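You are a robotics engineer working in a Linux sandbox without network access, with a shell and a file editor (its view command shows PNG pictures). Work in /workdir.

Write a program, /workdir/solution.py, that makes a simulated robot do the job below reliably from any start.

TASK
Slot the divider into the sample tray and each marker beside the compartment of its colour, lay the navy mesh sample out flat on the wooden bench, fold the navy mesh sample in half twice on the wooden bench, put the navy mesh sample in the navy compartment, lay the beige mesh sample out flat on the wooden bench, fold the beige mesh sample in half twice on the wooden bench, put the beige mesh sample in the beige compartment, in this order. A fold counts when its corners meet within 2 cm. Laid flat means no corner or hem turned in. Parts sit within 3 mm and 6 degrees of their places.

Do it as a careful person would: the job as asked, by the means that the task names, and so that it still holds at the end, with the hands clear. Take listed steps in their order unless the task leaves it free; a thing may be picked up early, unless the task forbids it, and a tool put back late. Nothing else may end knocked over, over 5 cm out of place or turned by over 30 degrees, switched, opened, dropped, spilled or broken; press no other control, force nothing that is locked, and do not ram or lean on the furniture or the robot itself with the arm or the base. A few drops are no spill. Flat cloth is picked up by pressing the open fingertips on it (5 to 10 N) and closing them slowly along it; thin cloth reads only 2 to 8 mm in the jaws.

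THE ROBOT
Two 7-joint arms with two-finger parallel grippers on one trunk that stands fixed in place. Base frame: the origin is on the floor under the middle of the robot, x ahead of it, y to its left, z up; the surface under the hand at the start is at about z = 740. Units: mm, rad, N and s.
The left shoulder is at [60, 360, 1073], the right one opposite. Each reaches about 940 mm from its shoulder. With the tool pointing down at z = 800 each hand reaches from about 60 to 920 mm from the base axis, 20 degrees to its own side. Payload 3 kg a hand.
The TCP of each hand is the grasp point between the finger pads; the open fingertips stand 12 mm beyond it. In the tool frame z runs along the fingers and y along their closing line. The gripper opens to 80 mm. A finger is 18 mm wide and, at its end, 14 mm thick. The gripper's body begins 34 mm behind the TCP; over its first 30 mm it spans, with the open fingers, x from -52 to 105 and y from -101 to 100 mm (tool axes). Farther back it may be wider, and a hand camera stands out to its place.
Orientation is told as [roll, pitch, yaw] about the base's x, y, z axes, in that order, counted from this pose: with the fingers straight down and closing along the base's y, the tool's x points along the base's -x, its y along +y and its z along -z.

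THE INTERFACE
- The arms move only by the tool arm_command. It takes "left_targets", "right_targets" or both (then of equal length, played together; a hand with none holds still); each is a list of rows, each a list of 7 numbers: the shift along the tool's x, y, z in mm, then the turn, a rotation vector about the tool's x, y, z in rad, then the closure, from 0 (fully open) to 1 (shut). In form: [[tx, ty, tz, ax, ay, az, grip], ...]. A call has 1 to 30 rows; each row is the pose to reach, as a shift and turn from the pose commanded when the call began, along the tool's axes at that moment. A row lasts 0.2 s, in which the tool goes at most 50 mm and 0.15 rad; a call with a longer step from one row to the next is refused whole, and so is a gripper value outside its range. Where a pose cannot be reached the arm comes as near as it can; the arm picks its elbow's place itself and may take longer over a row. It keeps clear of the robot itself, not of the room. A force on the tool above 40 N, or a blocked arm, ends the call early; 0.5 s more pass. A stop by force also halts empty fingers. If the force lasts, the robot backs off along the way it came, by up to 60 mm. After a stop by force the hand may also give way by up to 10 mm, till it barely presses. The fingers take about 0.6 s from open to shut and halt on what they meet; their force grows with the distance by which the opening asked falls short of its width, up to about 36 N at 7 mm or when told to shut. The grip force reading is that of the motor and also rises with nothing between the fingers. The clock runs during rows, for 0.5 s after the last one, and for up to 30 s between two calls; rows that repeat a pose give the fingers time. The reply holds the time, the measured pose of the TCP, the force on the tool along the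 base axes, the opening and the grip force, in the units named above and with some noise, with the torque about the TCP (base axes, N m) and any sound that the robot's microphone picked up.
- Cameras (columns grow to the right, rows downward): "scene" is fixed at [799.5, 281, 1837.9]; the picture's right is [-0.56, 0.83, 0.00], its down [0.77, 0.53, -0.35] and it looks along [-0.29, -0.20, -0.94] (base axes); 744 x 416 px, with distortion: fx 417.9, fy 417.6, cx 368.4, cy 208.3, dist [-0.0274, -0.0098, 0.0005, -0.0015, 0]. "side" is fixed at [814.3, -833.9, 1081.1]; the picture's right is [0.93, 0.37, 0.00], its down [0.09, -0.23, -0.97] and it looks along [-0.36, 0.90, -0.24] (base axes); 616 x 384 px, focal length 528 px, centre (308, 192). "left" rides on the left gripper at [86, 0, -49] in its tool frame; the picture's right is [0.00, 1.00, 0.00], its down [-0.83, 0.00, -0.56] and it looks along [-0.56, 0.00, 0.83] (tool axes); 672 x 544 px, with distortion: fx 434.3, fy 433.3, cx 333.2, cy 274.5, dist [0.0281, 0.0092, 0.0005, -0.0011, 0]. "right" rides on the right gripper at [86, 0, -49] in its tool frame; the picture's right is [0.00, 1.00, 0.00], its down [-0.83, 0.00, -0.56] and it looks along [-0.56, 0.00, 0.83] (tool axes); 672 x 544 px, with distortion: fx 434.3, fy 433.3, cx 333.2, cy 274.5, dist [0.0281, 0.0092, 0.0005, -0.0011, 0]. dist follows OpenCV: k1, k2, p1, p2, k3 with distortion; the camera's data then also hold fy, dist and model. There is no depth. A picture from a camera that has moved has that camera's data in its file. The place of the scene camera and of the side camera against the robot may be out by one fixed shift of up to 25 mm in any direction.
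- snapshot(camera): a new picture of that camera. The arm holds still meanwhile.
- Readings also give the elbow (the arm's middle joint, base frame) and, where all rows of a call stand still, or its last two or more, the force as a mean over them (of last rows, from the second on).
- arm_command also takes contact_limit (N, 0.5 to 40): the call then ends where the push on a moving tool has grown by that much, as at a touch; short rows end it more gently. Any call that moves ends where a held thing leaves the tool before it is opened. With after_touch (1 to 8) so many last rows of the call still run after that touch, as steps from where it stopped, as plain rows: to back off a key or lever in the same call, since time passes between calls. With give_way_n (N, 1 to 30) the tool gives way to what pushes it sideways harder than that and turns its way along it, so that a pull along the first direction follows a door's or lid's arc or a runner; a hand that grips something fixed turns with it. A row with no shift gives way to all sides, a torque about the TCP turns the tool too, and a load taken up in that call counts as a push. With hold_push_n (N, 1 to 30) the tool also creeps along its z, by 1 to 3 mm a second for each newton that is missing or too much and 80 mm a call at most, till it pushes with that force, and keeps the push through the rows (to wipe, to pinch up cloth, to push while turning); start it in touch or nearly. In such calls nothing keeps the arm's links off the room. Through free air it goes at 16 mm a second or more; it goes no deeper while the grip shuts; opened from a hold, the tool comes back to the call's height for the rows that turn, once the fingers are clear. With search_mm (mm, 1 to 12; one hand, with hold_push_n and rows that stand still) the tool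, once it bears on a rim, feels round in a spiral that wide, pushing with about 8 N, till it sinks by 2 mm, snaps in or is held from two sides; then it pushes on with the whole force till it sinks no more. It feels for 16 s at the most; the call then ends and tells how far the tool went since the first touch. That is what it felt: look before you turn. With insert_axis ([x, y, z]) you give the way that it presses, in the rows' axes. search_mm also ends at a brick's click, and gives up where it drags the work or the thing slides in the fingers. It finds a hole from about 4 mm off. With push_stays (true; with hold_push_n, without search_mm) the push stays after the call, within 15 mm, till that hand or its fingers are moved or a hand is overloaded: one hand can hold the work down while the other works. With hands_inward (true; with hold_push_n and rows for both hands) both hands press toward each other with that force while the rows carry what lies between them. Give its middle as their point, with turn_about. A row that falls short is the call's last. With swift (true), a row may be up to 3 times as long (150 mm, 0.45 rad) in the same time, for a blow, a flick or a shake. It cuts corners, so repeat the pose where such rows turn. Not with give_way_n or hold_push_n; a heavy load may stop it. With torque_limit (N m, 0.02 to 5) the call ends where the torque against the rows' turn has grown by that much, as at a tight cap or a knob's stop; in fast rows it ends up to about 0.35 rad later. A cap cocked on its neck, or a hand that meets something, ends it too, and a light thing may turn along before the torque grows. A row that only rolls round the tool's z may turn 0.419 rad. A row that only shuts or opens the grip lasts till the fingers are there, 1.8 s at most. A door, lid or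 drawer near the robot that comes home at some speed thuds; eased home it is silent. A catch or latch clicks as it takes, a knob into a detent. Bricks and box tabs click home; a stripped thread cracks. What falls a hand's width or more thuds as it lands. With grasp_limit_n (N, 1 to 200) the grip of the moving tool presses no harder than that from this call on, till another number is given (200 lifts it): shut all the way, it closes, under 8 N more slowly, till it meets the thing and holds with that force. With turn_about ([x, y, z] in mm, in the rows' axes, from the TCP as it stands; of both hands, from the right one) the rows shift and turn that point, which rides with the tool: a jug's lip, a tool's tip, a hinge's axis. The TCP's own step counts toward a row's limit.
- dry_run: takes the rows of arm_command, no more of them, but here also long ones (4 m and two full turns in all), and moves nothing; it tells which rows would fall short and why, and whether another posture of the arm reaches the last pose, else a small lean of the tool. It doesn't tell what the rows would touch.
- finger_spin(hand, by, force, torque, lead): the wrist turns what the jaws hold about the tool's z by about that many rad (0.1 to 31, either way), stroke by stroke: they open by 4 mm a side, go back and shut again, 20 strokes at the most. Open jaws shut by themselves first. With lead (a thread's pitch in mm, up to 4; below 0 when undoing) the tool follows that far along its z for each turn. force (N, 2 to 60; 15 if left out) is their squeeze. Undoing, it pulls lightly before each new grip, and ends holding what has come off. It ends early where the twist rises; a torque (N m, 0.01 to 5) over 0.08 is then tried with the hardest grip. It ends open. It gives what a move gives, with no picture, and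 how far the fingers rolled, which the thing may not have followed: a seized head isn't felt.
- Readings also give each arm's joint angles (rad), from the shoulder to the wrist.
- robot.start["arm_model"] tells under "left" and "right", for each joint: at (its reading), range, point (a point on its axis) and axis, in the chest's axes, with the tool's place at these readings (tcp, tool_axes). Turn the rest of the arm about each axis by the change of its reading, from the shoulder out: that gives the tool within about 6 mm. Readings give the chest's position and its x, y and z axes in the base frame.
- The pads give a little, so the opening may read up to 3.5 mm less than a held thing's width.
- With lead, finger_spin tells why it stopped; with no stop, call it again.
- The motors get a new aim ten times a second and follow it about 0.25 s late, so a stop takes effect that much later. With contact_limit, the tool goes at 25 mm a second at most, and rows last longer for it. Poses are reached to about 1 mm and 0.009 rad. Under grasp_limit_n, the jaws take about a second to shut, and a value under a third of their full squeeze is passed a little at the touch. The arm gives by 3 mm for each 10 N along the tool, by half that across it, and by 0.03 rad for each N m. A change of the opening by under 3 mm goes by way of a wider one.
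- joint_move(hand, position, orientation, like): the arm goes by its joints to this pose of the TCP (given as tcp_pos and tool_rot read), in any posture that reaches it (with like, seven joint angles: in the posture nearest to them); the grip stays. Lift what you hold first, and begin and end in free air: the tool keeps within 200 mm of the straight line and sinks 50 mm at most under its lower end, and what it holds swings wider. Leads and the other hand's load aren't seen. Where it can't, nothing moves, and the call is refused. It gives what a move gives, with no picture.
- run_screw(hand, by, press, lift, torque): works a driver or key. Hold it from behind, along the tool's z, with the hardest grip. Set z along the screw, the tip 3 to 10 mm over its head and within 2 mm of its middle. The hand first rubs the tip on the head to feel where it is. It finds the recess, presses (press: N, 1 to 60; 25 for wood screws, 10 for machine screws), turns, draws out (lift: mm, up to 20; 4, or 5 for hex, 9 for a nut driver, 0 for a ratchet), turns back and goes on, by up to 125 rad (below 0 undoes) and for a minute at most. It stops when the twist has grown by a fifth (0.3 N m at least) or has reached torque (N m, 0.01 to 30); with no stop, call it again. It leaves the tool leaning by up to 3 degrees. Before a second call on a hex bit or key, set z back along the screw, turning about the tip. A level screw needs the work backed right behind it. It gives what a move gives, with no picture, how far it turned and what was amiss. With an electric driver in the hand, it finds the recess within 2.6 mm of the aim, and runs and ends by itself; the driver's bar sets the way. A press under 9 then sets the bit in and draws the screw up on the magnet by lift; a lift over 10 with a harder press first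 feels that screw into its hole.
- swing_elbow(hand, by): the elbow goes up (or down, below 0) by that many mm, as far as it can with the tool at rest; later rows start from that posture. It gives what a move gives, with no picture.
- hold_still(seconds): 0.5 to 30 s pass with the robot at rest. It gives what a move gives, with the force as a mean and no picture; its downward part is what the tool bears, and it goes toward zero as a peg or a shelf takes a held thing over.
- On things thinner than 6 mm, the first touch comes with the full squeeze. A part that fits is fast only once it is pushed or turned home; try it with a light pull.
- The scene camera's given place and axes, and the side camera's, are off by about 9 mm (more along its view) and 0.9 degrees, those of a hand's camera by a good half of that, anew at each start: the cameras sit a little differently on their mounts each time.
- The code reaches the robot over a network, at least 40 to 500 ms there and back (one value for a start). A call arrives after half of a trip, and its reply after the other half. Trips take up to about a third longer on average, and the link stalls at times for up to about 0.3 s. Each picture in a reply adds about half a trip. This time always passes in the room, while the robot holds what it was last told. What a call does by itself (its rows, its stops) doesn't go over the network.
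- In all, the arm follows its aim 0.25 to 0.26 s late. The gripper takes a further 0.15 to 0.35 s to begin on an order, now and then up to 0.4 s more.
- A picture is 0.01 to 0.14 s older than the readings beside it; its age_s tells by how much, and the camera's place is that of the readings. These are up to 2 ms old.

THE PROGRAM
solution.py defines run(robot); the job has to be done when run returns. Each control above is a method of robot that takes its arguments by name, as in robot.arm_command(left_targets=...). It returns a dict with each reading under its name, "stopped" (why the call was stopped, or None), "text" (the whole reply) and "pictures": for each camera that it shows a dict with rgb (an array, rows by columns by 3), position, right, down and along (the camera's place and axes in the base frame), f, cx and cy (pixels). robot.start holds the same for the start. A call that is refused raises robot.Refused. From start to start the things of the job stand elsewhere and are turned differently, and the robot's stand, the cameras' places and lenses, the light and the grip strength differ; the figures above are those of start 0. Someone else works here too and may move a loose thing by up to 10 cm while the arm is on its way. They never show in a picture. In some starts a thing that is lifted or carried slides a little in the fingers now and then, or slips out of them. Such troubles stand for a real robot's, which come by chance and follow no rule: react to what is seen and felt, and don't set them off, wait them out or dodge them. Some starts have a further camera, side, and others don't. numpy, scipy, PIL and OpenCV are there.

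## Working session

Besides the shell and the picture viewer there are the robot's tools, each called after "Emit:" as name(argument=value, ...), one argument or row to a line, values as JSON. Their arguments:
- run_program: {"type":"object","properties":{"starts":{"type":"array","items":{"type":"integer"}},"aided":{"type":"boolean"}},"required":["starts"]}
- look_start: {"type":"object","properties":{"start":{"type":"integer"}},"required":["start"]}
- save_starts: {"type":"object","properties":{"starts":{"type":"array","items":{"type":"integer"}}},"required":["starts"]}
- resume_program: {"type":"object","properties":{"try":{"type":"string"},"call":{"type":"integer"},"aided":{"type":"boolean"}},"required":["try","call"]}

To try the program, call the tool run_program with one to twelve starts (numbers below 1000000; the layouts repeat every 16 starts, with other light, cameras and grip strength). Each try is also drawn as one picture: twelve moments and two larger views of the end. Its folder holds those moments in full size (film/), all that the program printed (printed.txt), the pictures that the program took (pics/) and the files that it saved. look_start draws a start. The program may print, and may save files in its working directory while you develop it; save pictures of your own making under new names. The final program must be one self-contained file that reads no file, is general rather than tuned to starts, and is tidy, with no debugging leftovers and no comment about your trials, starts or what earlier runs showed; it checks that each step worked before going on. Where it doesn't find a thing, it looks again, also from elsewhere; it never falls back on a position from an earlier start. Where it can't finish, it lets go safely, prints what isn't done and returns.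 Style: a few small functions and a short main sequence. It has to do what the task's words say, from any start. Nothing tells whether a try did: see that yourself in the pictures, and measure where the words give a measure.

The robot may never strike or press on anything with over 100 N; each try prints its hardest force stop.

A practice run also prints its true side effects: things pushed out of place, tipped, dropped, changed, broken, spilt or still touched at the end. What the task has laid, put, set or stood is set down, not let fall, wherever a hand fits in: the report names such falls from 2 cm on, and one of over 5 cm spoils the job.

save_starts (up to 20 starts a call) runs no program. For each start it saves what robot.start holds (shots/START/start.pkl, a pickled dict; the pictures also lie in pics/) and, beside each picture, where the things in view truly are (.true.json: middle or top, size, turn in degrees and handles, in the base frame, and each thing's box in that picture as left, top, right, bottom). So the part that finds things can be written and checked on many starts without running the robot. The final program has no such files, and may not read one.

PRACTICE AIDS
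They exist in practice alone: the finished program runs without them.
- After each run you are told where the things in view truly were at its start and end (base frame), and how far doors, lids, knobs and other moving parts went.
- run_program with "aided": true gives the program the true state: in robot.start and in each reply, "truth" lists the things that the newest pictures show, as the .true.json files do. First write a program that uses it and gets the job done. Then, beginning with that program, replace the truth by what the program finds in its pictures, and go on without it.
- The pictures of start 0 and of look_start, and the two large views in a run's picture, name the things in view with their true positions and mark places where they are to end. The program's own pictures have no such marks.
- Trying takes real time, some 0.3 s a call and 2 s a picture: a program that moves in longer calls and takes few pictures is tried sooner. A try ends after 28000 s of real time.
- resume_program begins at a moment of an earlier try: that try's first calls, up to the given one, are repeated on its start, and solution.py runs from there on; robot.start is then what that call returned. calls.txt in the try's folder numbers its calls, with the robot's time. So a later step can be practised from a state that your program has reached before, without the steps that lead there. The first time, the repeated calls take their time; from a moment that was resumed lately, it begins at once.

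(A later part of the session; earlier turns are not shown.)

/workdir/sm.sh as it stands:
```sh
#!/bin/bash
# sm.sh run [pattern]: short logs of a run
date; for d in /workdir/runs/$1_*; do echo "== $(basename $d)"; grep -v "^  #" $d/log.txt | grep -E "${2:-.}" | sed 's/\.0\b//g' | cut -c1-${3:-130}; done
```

Emit:
run_program(
  starts=[0,3,6,12],
  aided=true,
)

```text
start 0: the program ran to its end; ended at 372 s after 186 calls; force stops 0; side effects: none; picture: runs/028_start0/film.png
truly, at the start (base frame, mm): tray divider middle [813.0, 50.0, 767.0], turned -90.0 degrees; navy marker middle [784.0, -104.0, 752.0], turned -119.0 degrees; beige marker middle [712.0, 119.0, 766.0], turned -161.0 degrees; navy mesh sample middle [456.0, 407.0, 756.0]; wooden bench top [723.0, -160.0, 740.0], turned -90.0 degrees; navy compartment top [503.0, -269.0, 746.0], turned -90.0 degrees; beige mesh sample middle [768.0, 385.0, 757.0]; beige compartment top [703.0, -269.0, 746.0], turned -90.0 degrees; sample tray middle [603.0, -300.0, 755.0], turned -90.0 degrees; divider rest middle [783.0, 50.0, 749.0], turned -90.0 degrees
truly, at the end (base frame, mm): tray divider middle [602.0, -270.0, 764.0], turned 90.0 degrees; navy marker middle [503.0, -422.0, 777.0], turned 90.0 degrees; beige marker middle [703.0, -421.0, 777.0], turned -89.0 degrees; navy mesh sample middle [456.0, 407.0, 756.0]; wooden bench top [723.0, -160.0, 740.0], turned -90.0 degrees; navy compartment top [502.0, -271.0, 746.0], turned -90.0 degrees; beige mesh sample middle [768.0, 385.0, 757.0]; beige compartment top [702.0, -270.0, 746.0], turned -90.0 degrees; sample tray middle [602.0, -301.0, 755.0], turned -90.0 degrees

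start 3: the program crashed; ended at 447 s after 167 calls; force stops 0; side effects: none; picture: runs/028_start3/film.png
truly, at the start (base frame, mm): tray divider middle [763.0, -150.0, 767.0], turned -90.0 degrees; navy marker middle [633.0, -270.0, 761.0], turned 85.0 degrees; beige marker middle [690.0, -14.0, 767.0], turned -85.0 degrees; navy mesh sample middle [406.0, 206.0, 756.0]; wooden bench top [673.0, -360.0, 740.0], turned -90.0 degrees; navy compartment top [453.0, -469.0, 746.0], turned -90.0 degrees; beige mesh sample middle [732.0, 214.0, 756.0]; beige compartment top [653.0, -469.0, 746.0], turned -90.0 degrees; sample tray middle [553.0, -500.0, 755.0], turned -90.0 degrees; divider rest middle [733.0, -150.0, 749.0], turned -90.0 degrees
truly, at the end (base frame, mm): tray divider middle [415.0, -142.0, 758.0], turned -24.0 degrees; navy marker middle [633.0, -270.0, 761.0], turned 85.0 degrees; beige marker middle [656.0, 30.0, 747.0], turned 179.0 degrees; navy mesh sample middle [406.0, 206.0, 756.0]; wooden bench top [673.0, -360.0, 740.0], turned -90.0 degrees; navy compartment top [468.0, -418.0, 746.0], turned -93.0 degrees; beige mesh sample middle [732.0, 214.0, 756.0]; beige compartment top [668.0, -427.0, 746.0], turned -93.0 degrees
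dev time limit

start 6: the program crashed; ended at 482 s after 234 calls; force stops 0; side effects: none; picture: runs/028_start6/film.png
truly, at the start (base frame, mm): tray divider middle [763.0, -200.0, 767.0], turned -90.0 degrees; navy marker middle [624.0, -290.0, 761.0], turned 51.0 degrees; beige marker middle [718.0, -128.0, 770.0], turned 152.0 degrees; navy mesh sample middle [406.0, 157.0, 756.0]; wooden bench top [673.0, -410.0, 740.0], turned -90.0 degrees; navy compartment top [453.0, -519.0, 746.0], turned -90.0 degrees; beige mesh sample middle [755.0, 159.0, 756.0]; beige compartment top [653.0, -519.0, 746.0], turned -90.0 degrees; sample tray middle [553.0, -550.0, 755.0], turned -90.0 degrees; divider rest middle [733.0, -200.0, 749.0], turned -90.0 degrees
truly, at the end (base frame, mm): tray divider middle [542.0, -500.0, 773.0], turned -96.0 degrees; navy marker middle [624.0, -290.0, 761.0], turned 51.0 degrees; beige marker middle [414.0, -455.0, 753.0], turned 61.0 degrees; navy mesh sample middle [406.0, 157.0, 756.0]; wooden bench top [673.0, -410.0, 740.0], turned -90.0 degrees; navy compartment top [443.0, -489.0, 746.0], turned -96.0 degrees; beige mesh sample middle [755.0, 159.0, 756.0]; beige compartment top [642.0, -509.0, 746.0], turned -96.0 degrees; sample tray middle [539.0, -530.0, 755.0], turned -96.0 degrees; divider rest middle [553.0, -535.0, 755.0], turned 177.0 degrees
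dev time limit

start 12: the program ran to its end; ended at 277 s after 156 calls; force stops 0; side effects: none; picture: runs/028_start12/film.png
truly, at the start (base frame, mm): tray divider middle [865.0, -23.0, 767.0], turned -94.0 degrees; navy marker middle [814.0, -89.0, 770.0], turned 162.0 degrees; beige marker middle [769.0, 72.0, 765.0], turned 142.0 degrees; navy mesh sample middle [506.0, 357.0, 756.0]; wooden bench top [773.0, -210.0, 740.0], turned -90.0 degrees; navy compartment top [553.0, -319.0, 746.0], turned -90.0 degrees; beige mesh sample middle [851.0, 387.0, 756.0]; beige compartment top [753.0, -319.0, 746.0], turned -90.0 degrees; sample tray middle [653.0, -350.0, 755.0], turned -90.0 degrees; divider rest middle [835.0, -21.0, 749.0], turned -94.0 degrees
truly, at the end (base frame, mm): tray divider middle [653.0, -319.0, 764.0], turned -90.0 degrees; navy marker middle [553.0, -470.0, 777.0], turned -90.0 degrees; beige marker middle [754.0, -470.0, 777.0], turned 90.0 degrees; navy mesh sample middle [506.0, 357.0, 756.0]; wooden bench top [773.0, -210.0, 740.0], turned -90.0 degrees; navy compartment top [553.0, -319.0, 746.0], turned -90.0 degrees; beige mesh sample middle [851.0, 387.0, 756.0]; beige compartment top [753.0, -319.0, 746.0], turned -90.0 degrees; sample tray middle [653.0, -350.0, 755.0], turned -90.0 degrees
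```

```bash
cd /workdir && ./sm.sh 028 "plan|left to|pressed|weight|rearr|TROUBLE|DONE|last look|near|free"
```

```text
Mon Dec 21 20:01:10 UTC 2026
== 028_start0
plan divider [-45, 0, 9] [0.37, 0, -0.93] 0.349
last look 0.613 [-0.69, 0.84, 0.79]
weight -0.04 0.41
tray_near 0.86 [0.16, 0.88, 0]
left to go divider {} [0.37, 1.71, 6.9]
left to go divider {'search_mm': 4} [-0.73, 0.11, -3.5]
pressed divider 0.3 794.3 740
pressed divider 0.3 794.3 740
free [0, 0, 0] 184.694
rearrange navy [0, 7, 0] [0, -1, 0] 0 [-0, 1, 0]
last look 0.889 [0.8, 0.52, -1.58]
weight 0.02 0.24
free [110, -30, 0] 116.619
rearrange navy [0, 11, 13] [0, -0.93, -0.37] 0 [0, 0.16, 0.99]
last look 0.955 [1.43, -0.49, 0.37]
weight -0.13 0.45
plan navy [0, 0, 12] [0, 0, -1] 0
last look 0.729 [-0.18, -0.48, 0.15]
weight -0.16 0.32
tray_near 0.86 [-1.26, -1.47, 0]
left to go navy {} [-0.07, 0.76, 3.6]
pressed navy 0.2 810.2 740
plan beige [0, 0, 12] [0.19, 0, -0.98] 0
last look 0.73 [1.15, 0.24, 2.49]
weight -0.35 0.66
tray_near 0.83 [-0.15, -0.82, 0]
left to go beige {} [0.93, -0.02, 13]
left to go beige {'search_mm': 4} [-0.07, -0.72, 0]
pressed beige 0.4 810.4 740
DONE 578.596
== 028_start12
free [0, 0, 0] 186.815
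rearrange navy [13, 0, 12] [0, 0, -1] 0 [0, 0, 1]
last look 0.778 [-1.58, 0.94, -0.06]
weight 0.04 -0.05
plan divider [-45, 0, 9] [0.19, 0, -0.98] 0.349
last look 0.837 [-0.45, -0.08, 0.57]
weight -0.37 0.47
tray_near 0.83 [0.2, -0.5, 0]
left to go divider {} [0.98, 0.1, -1.3]
pressed divider 0.1 794.1 740
pressed divider 0.3 794.3 740
plan navy [0, 0, 12] [0, 0, -1] 0
last look 0.729 [0.33, 0.61, 0.28]
weight -0.31 0.15
tray_near 0.82 [1.56, 0.72, 0]
left to go navy {} [-0.26, -0.83, 1.3]
pressed navy 0.3 810.3 740
plan beige [13, 0, 12] [0, 0, -1] -0.175
last look 0.823 [1.68, -0.48, -1.51]
weight -0.11 0.13
tray_near 0.85 [-0.15, 0.37, 0]
left to go beige {} [-0.15, -0.47, -0.2]
pressed beige 0.2 810.2 740
DONE 428.41
== 028_start3
plan divider [-45, 0, 9] [0, 0, -1] 0
last look 0.541 [-2.86, 0.81, -1.86]
weight -1.26 1.83
tray_near 0.46 [0.67, 0.54, 0]
tray_near 0.2 [6.86, -12.64, 0]
tray_near 0.23 [19.26, 61.7, 0]
tray_near 0.14 [-5.64, -11.63, 0]
tray_near 0.22 [-68.18, 6.74, 0]
tray_near 0.6 [0.24, 0.15, 0]
left to go divider {} [0.8, 0.1, 26.7]
left to go divider {'search_mm': 4} [-1.4, -0.9, 20.4]
left to go divider {'search_mm': 4} [-3.4, -2.6, 21.1]
tray_near 0.61 [0.49, 5.83, 0]
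left to go divider {} [0.58, -0.07, 19.3]
left to go divider {'search_mm': 4} [0.38, 0.13, 20.7]
left to go divider {'search_mm': 4} [-3.72, -0.57, 20.9]
tray_near 0.61 [2.67, 10.44, 0]
left to go divider {} [0.87, -0.6, 20]
left to go divider {'search_mm': 4} [-2.73, -0.8, 20.5]
left to go divider {'search_mm': 4} [-6.53, -2.4, 20.6]
free [-30, -90, 0] 75.71
plan divider [75, 0, 9] [0.19, 0, -0.98] -0.087
last look 0.253 [-3.55, 0.07, 0.21]
plan divider [45, 0, 9] [0, 0, -1] 0
last look 0.621 [-1.34, -1, 0.17]
weight -0.5 0.49
tray_near 0.84 [1.24, 3.52, 0]
left to go divider {} [1.16, 1.39, 11.1]
left to go divider {'search_mm': 4} [1.76, 1.19, 11.8]
left to go divider {'search_mm': 4} [1.86, 2.29, 11.6]
tray_near 0.84 [5.73, 10.21, 0]
left to go divider {} [0.44, -0.5, 10.8]
left to go divider {'search_mm': 4} [-0.56, -0.5, 11.1]
left to go divider {'search_mm': 4} [-1.56, -0.7, 11.2]
tray_near 0.72 [3.4, 10.36, 0]
left to go divider {} [0.08, 1.55, 10.7]
left to go divider {'search_mm': 4} [-0.02, 1.95, 10.9]
left to go divider {'search_mm': 4} [-0.22, 2.55, 10.6]
free [20, -90, 0] 74
plan divider [45, 0, 9] [0, 0, -1] 0
== 028_start6
plan divider [-45, 0, 9] [0, 0, -1] 0
last look 0.434 [1.21, -0.94, -1.74]
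weight -2.29 2.22
tray_near 0.46 [0.24, -6.93, 0]
tray_near 0.72 [0.07, -0.18, 0]
left to go divider {} [0.67, 0.58, 4.6]
left to go divider {'search_mm': 4} [-0.23, 6.68, 4.4]
left to go divider {'search_mm': 4} [-1.33, 10.98, 4.4]
pressed divider 5.6 799.6 740
pressed divider 9.3 803.3 740
free [20, 20, 0] 174.929
rearrange divider [65, -10, 0] [0, 1, 0] -0.087 [-0, -0.71, 0.71]
last look 0.275 [-2.66, 0.87, 2.1]
plan divider [45, 0, 9] [0, 0, -1] 0
last look 0.643 [0.68, -0.41, -0.75]
weight -0.1 0.23
tray_near 0.37 [-2.53, 10, 0]
tray_near 0.72 [-1.83, 10.37, 0]
left to go divider {} [0.38, -0.05, 8.3]
left to go divider {'search_mm': 4} [-4.92, 7.55, 7.6]
left to go divider {'search_mm': 4} [-5.72, 9.25, 6.8]
pressed divider 5.4 799.4 740
pressed divider 9.1 803.1 740
plan divider [45, 0, 9] [0, 0, -1] 0
last look 0.625 [0.35, -1, -2.29]
weight -0.11 0.42
tray_near 0.37 [-8.65, -3.15, 0]
tray_near 0.71 [-7.97, 8.79, 0]
left to go divider {} [0.77, -0.33, 8.1]
left to go divider {'search_mm': 4} [0.77, -0.13, 7.2]
left to go divider {'search_mm': 4} [0.77, 0.67, 6.2]
pressed divider 4.3 798.3 740
pressed divider 9.1 803.1 740
pressed divider 4.6 798.6 740
pressed divider 9.2 803.2 740
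pressed divider 4.3 798.3 740
pressed divider 9.1 803.1 740
pressed divider 4.5 798.5 740
pressed divider 9.2 803.2 740
```

```bash
cd /workdir; ls; wc -l lib/*.py
```

```text
calib.pkl
exp
kv.py
last.sh
lib
mk.sh
mont.py
pics
runs
shots
sm.sh
solution.py
src
start0
sv.py
t0.py
t1.py
t2.py
t3.py
t4.py
t5.py
t6.py
t7.py
t8.py
t_tray.py
v
   85 lib/00_head.py
  145 lib/10_arms.py
   83 lib/20_view.py
  105 lib/30_rigid.py
   34 lib/35_tray.py
   90 lib/36_parts.py
   85 lib/40_grasp.py
  248 lib/50_cell.py
   31 lib/dev.py
  906 total
```

```bash
cd /workdir; cat lib/00_head.py lib/10_arms.py lib/20_view.py lib/dev.py
```

```text
"""Fits out the sample tray, then lays out, folds and stows the two mesh samples.

Units are mm, rad and N, all in the robot's base frame.
"""
from functools import cached_property
from typing import NamedTuple

import cv2
import numpy as np
from scipy import ndimage
from scipy.optimize import least_squares
from scipy.spatial.transform import Rotation

HANDS = ("left", "right")
SIDE = {"left": 1, "right": -1}
OTHER = {"left": "right", "right": "left"}
UP = np.array([0.0, 0.0, 1.0])
BENCH = 740.0
TIP = 12.0                              # the fingertips stand this far beyond the TCP
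LENS = np.array([86.0, 0.0, -49.0])     # a hand's camera in its tool frame
LENS_PITCH = 0.594                      # the camera looks this far ahead of the fingers


class Trouble(Exception):
    """A step cannot be done."""


# ---------------------------------------------------------------- geometry

def vec(*values):
    return np.array(values, float)


def at(point, z):
    return vec(point[0], point[1], z)


def heading(angle):
    return vec(np.cos(angle), np.sin(angle), 0)


def bearing(direction):
    return np.arctan2(direction[1], direction[0])


def span(a, b=(0, 0)):
    """Distance in the plane of the bench."""
    return np.hypot(a[0] - b[0], a[1] - b[1])


def wrap(angle, period=2 * np.pi, middle=0.0):
    return (angle - middle + period / 2) % period - period / 2 + middle


def spin(rotation_vector):
    return cv2.Rodrigues(np.array(rotation_vector, float))[0]


def turn_of(matrix):
    return Rotation.from_matrix(matrix).as_rotvec()


def yawed(angles):
    return Rotation.from_rotvec(np.multiply.outer(angles, UP)).as_matrix()


def lattice(*ranges):
    return np.stack(np.meshgrid(*ranges, indexing="ij"), -1).reshape(-1, len(ranges))


def grid(centre, reach, step):
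    steps = np.arange(-reach, reach + step / 2, step)
    return centre + lattice(steps, steps, [0])


def combine(centres, axes):
    """Every centre with every set of axes."""
    return np.repeat(centres, len(axes), 0), np.tile(axes, (len(centres), 1, 1))


def tool(yaw=0.0, pitch=0.0, roll=0.0):
    """Axes of a hand; with no pitch and roll its fingers point straight down."""
    return Rotation.from_euler("xyz", [roll, pitch, yaw]).as_matrix() * [-1, 1, -1]


# ---------------------------------------------------------------- arms

class Arms:
    """Moves the hands to poses in the base frame and keeps the newest readings."""

    def __init__(self, robot):
        self.robot = robot
        self.now = robot.start
        self.chest = np.array(robot.start["chest position"])
        self.model = robot.start["arm_model"]
        self.gap = {hand: min(80.0, robot.start[hand + "_grip_width"]) for hand in HANDS}
        self.lens = {hand: np.zeros(6) for hand in HANDS}

    def pos(self, hand):
        return np.array(self.now[hand + "_tcp_pos"])

    def axes(self, hand):
        roll, pitch, yaw = self.now[hand + "_tool_rot"]
        return tool(yaw, pitch, roll)

    def width(self, hand):
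        return self.now[hand + "_grip_width"]

    def weight(self, hand):
        self.now = self.robot.hold_still(seconds=1.0)
        return -self.now.get(hand + "_mean force", self.now[hand + "_contact_force"])[2]

    def shoulder(self, hand):
        return self.chest + self.model[hand]["point"][1]

    def forward(self, hand, joints):
        model = self.model[hand]
        pos, axes = np.array(model["tcp"]), np.array(model["tool_axes"]).T
        for i in range(6, -1, -1):
            turn = spin(np.multiply(model["axis"][i], joints[i] - model["at"][i]))
            pos, axes = turn @ (pos - model["point"][i]) + model["point"][i], turn @ axes
        return pos + self.chest, axes

    def posture(self, hand, pos, axes):
        """Elbow-up joint angles for a pose, well inside their ranges, or None."""
        low, high = np.array(self.model[hand]["range"]).T + [[0.12], [-0.12]]
        high[3], low[3] = high[3] - 0.05, 0.6
        swing = -SIDE[hand] * bearing(pos - self.shoulder(hand))
        roll = wrap(SIDE[hand] * (bearing(axes[:, 1]) - np.pi / 2) + swing, middle=(low[6] + high[6]) / 2)
        easy = np.clip([swing, 0.3, 0, 1.9, 0, 1.0, roll], low + 0.01, high - 0.01)

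        def misfit(joints):
            p, a = self.forward(hand, joints)
            return np.r_[p - pos, 200 * cv2.Rodrigues(a @ axes.T)[0].ravel(), (joints - easy) * [1, .1, 1.5, .1, 1, .1, .1]]

        fit = least_squares(misfit, easy, bounds=(low, high), max_nfev=30, ftol=1e-4)
        return fit.x if np.linalg.norm(fit.fun[:6]) < 2 else None

    def reaches(self, hand, pos, axes):
        return self.posture(hand, pos, axes) is not None

    def glide(self, ways, step=35, rows=1, **options):
        """Takes each hand through its list of (position, axes, gap); what is None or left out stays."""
        poses = {hand: [(self.pos(hand), self.axes(hand), self.gap[hand])] for hand in ways}
        for leg in zip(*ways.values()):
            starts = [poses[hand][-1] for hand in ways]
            ends = [[old if new is None else new for old, new in zip(start, (*goal, None, None))]
                    for start, goal in zip(starts, leg)]
            turns = [turn_of(a[1].T @ b[1]) for a, b in zip(starts, ends)]
            count = int(np.ceil(max(rows, *[np.linalg.norm(turn) / 0.14 for turn in turns],
                                    *[np.linalg.norm(b[0] - a[0]) / step for a, b in zip(starts, ends)])))
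            for hand, a, b, turn in zip(ways, starts, ends, turns):
                poses[hand] += [(a[0] + (b[0] - a[0]) * u, a[1] @ spin(turn * u), a[2] + (b[2] - a[2]) * u)
                                for u in np.arange(1, count + 1) / count]
        for first in range(0, len(poses[hand]) - 1, 30):
            targets = {}
            for hand, path in poses.items():
                origin, frame, _ = path[first]
                targets[hand + "_targets"] = [
                    [*(frame.T @ (p - origin)).tolist(), *turn_of(frame.T @ a).tolist(), float(np.clip(1 - gap / 80, 0, 1))]
                    for p, a, gap in path[first + 1:first + 31]]
                self.gap[hand] = path[first:first + 31][-1][2]
            self.now = self.robot.arm_command(**targets, **options)
            if self.now["stopped"]:
                return False
        return True

    def move(self, hand, pos=None, axes=None, gap=None, **options):
        return self.glide({hand: [(pos, axes, gap)]}, **options)

    def shift(self, hand, by, **options):
        return self.move(hand, self.pos(hand) + by, **options)

    def settle(self, hand, pos, axes):
        """Moves to a pose, and again while it is off by over a millimetre."""
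        for _ in range(3):
            if not self.move(hand, pos, axes, step=20, rows=3) or np.linalg.norm(pos - self.pos(hand)) < 1:
                break

    def touch(self, hand, pos, axes=None, limit=4):
        """Moves gently toward a pose; tells whether it met something on the way."""
        return not self.move(hand, pos, axes, step=5, contact_limit=limit)

    def carry(self, hand, pos, axes):
        """Goes straight to a pose; the hand turns the way round that its wrist allows."""
        start, joints = self.pos(hand), np.array(self.now[hand + "_joint angles"])
        change = self.posture(hand, pos, axes)
        if change is None:
            return False
        way = [(start + (pos - start) * u, self.forward(hand, joints + (change - joints) * u)[1]) for u in (1 / 3, 2 / 3)]
        return self.glide({hand: way + [(pos, axes)]}, step=30) and np.linalg.norm(pos - self.pos(hand)) < 15

    def travel(self, hand, pos, axes):
        """Goes through free air to a pose, and arrives with the elbow up."""
        joints = self.posture(hand, pos, axes)
        if joints is None:
            return False
        if self.pos(hand)[2] < BENCH + 170:
            self.move(hand, at(self.pos(hand), BENCH + 180))
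        above = at(pos, max(pos[2], BENCH + 180))
        angles = Rotation.from_matrix(axes * [-1, 1, -1]).as_euler("xyz")
        try:
            self.now = self.robot.joint_move(hand=hand, position=above.tolist(), orientation=angles.tolist(),
                                             like=joints.tolist())
        except self.robot.Refused as why:
            log('refused', why)
            return False
        if above[2] > pos[2]:
            self.move(hand, pos, axes)
        return np.linalg.norm(pos - self.pos(hand)) < 15

    def park(self, hand):
        spot = vec(330, 690 * SIDE[hand], BENCH + 380)
        if np.linalg.norm(self.pos(hand) - spot) > 30:
            self.travel(hand, spot, tool(0.6 * SIDE[hand]))

    def photo(self, hand):
        return View(self.robot.snapshot(camera=hand)["pictures"][hand], self.lens[hand])

    def look(self, hand, spot, distance, tilt=0.2, yaw=0.0):
        """A picture of a spot; the view slants more and more till the arm can take it."""
        for slant in np.arange(tilt, 1.0, 0.1):
            axes = tool(yaw, LENS_PITCH - slant - 0.13)
            camera = spot + distance * (UP * np.cos(slant) - heading(yaw) * np.sin(slant))
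            if self.travel(hand, camera - axes @ LENS, axes):
                self.now = self.robot.hold_still(seconds=0.5)
                return self.photo(hand)
        return None


# ---------------------------------------------------------------- pictures

def blur(image, sigma):
    return cv2.GaussianBlur(image, (0, 0), sigma)


def sample(image, pixels):
    """The image's values at any array of pixel positions."""
    flat = pixels.reshape(-1, 2).astype(np.float32)
    padded = np.resize(flat, (len(flat) // 1024 + 1, 1024, 2))
    values = cv2.remap(image, padded, None, cv2.INTER_LINEAR, borderMode=cv2.BORDER_REPLICATE)
    return values.reshape(-1, *image.shape[2:])[:len(flat)].reshape(pixels.shape[:-1] + image.shape[2:])


class View:
    """A hand's picture with its camera; lens is the camera's turn and shift on its mount."""

    def __init__(self, picture, lens):
        self.lens = lens
        self.place = np.array(picture["position"], float)
        self.frame = np.array([picture["right"], picture["down"], picture["along"]], float).T
        self.inner = np.array([[picture["f"], 0, picture["cx"]],
                               [0, picture.get("fy", picture["f"]), picture["cy"]], [0, 0, 1]])
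        rgb = np.asarray(picture["rgb"], np.float32)
        source, _ = cv2.initUndistortRectifyMap(self.inner, np.array(picture.get("dist", [0] * 5), float), None,
                                                self.inner, rgb.shape[1::-1], cv2.CV_32FC2)
        self.rgb = np.clip(cv2.remap(rgb, source, None, cv2.INTER_CUBIC, borderMode=cv2.BORDER_REPLICATE), 0, 255)

    def camera(self):
        """The camera's place, and the matrix that turns a line of sight into a pixel."""
        return self.place + self.frame @ self.lens[3:], self.inner @ (self.frame @ spin(self.lens[:3])).T

    def pixels(self, points):
        place, matrix = self.camera()
        image = (points - place) @ matrix.T
        return image[..., :2] / np.maximum(image[..., 2:], 1)

    def on_plane(self, pixels, z):
        place, matrix = self.camera()
        rays = np.insert(np.reshape(pixels, (-1, 2)), 2, 1, axis=1) @ np.linalg.inv(matrix).T
        return place + rays * ((z - place[2]) / np.minimum(rays[:, 2:], -1e-3))

    def shows(self, pixels):
        """Which pixels lie in the picture and above the fingers."""
        u, v = pixels[..., 0], pixels[..., 1]
        return (u > 3) & (u < self.rgb.shape[1] - 4) & (v > 3) & (v < self.inner[1, 2] + 0.29 * self.inner[1, 1])

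    @cached_property
    def tone(self):
        """Log colours, so that shade and a colour cast only add."""
        return np.log(blur(self.rgb, 0.7) + 12)

    @cached_property
    def grain(self):
        """The direction of edges at a fine and a coarse scale, as vectors of the doubled angle."""
        gx, gy = (cv2.Sobel(self.tone, -1, *order, scale=1 / 8) for order in ((1, 0), (0, 1)))
        xx, xy, yy = (gx * gx).sum(2), (gx * gy).sum(2), (gy * gy).sum(2)
        field = np.dstack([xx - yy, 2 * xy]) / (xx + yy + 0.012 ** 2 + 4 * np.median(xx + yy))[..., None]
        return blur(field, 0.8), blur(field, 3)

    @cached_property
    def blue(self):
        """How much bluer than the bench each pixel is."""
        blueness = self.tone[..., 2] - self.tone[..., 0]
        return blueness - np.percentile(blueness[:400], 30)

    @cached_property
    def light(self):
        """How much brighter than the bench each pixel is."""
        return self.tone[..., 1] - np.percentile(self.tone[:400, :, 1], 60)

    def room_at(self, spots):
        """How far each of these spots of the bench is from the nearest thing on it, or from what is out of sight."""
        slope = np.hypot(*(np.linalg.norm(cv2.Sobel(self.tone, -1, *order, scale=1 / 8), axis=2) for order in ((1, 0), (0, 1))))
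        taken = (blur(slope, 1) > 0.035 + 2 * np.median(slope)) | (self.blue > 0.5)
        corner = spots.min(0) - [200, 200, 0]
        ground = lattice(*(np.arange(corner[k], spots[:, k].max() + 200, 2) for k in (0, 1)), [BENCH])
        pixels = self.pixels(ground)
        free = self.shows(pixels) & (sample(taken.astype(np.float32), pixels) < 0.5)
        room = 2 * ndimage.distance_transform_edt(free.reshape(len(np.unique(ground[:, 0])), -1))
        return room[tuple(((spots - corner)[:, :2] / 2).astype(int).T)]


import os, time, pickle
def log(*a):
    with open('log.txt','a') as f: print(*[np.round(x,2).tolist() if isinstance(x,np.ndarray) else round(float(x),3) if isinstance(x,(float,np.floating)) else x for x in a], file=f)
def startno(): return int(os.getcwd().split('start')[-1].split('_')[0])
def runno(): return int(os.path.basename(os.getcwd()).split('_')[0])
TRUTH = {}; LIMIT = 900
class Spy:
    def __init__(s, robot):
        s.r = robot; s.start = robot.start; s.Refused = robot.Refused; s.n = 0; s.note(robot.start); s.t0 = time.time()
    def note(s, rep):
        for t in (rep.get('truth') or []):
            if isinstance(t, dict): TRUTH[t['name']] = t
    def __getattr__(s, name):
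        def call(**kw):
            if time.time()-s.t0 > LIMIT: raise SystemExit('dev time limit')
            t = time.time(); rep = getattr(s.r, name)(**kw); s.note(rep); s.n += 1
            if name == 'snapshot':
                log('  #%d snap %s' % (s.n, kw['camera']))
                if rep.get('truth'): pickle.dump(dict(TRUTH), open('truth_%03d.pkl' % s.n, 'wb'))
            elif 'time' in rep:
                hs = [h for h in HANDS if h+'_targets' in kw or kw.get('hand') == h]
                log('  #%d %s %.0fs t=%.0f' % (s.n, name[:5], time.time()-t, rep['time']), (rep['stopped'] or '')[:60], *['%s %s f%s w%s' % (h[0], rep[h+'_tcp_pos'], rep[h+'_contact_force'], rep[h+'_grip_width']) for h in hs], *([l for l in rep['text'].split('\n') if 'first touch' in l or 'sound' in l or 'hear' in l]))
            return rep
        return call

NM={'divider':'tray divider','navy':'navy marker','beige':'beige marker'}
def truth(n, pose):
    t = TRUTH.get(NM[n])
    return ('err', pose[0]-t['centre'], t['tilt']) if t else ()
def keep(name, v):
    pickle.dump(dict(rgb=v.rgb.astype(np.uint8), place=v.place, frame=v.frame, inner=v.inner, lens=v.lens.copy()), open(name+'.pkl','wb'))
```

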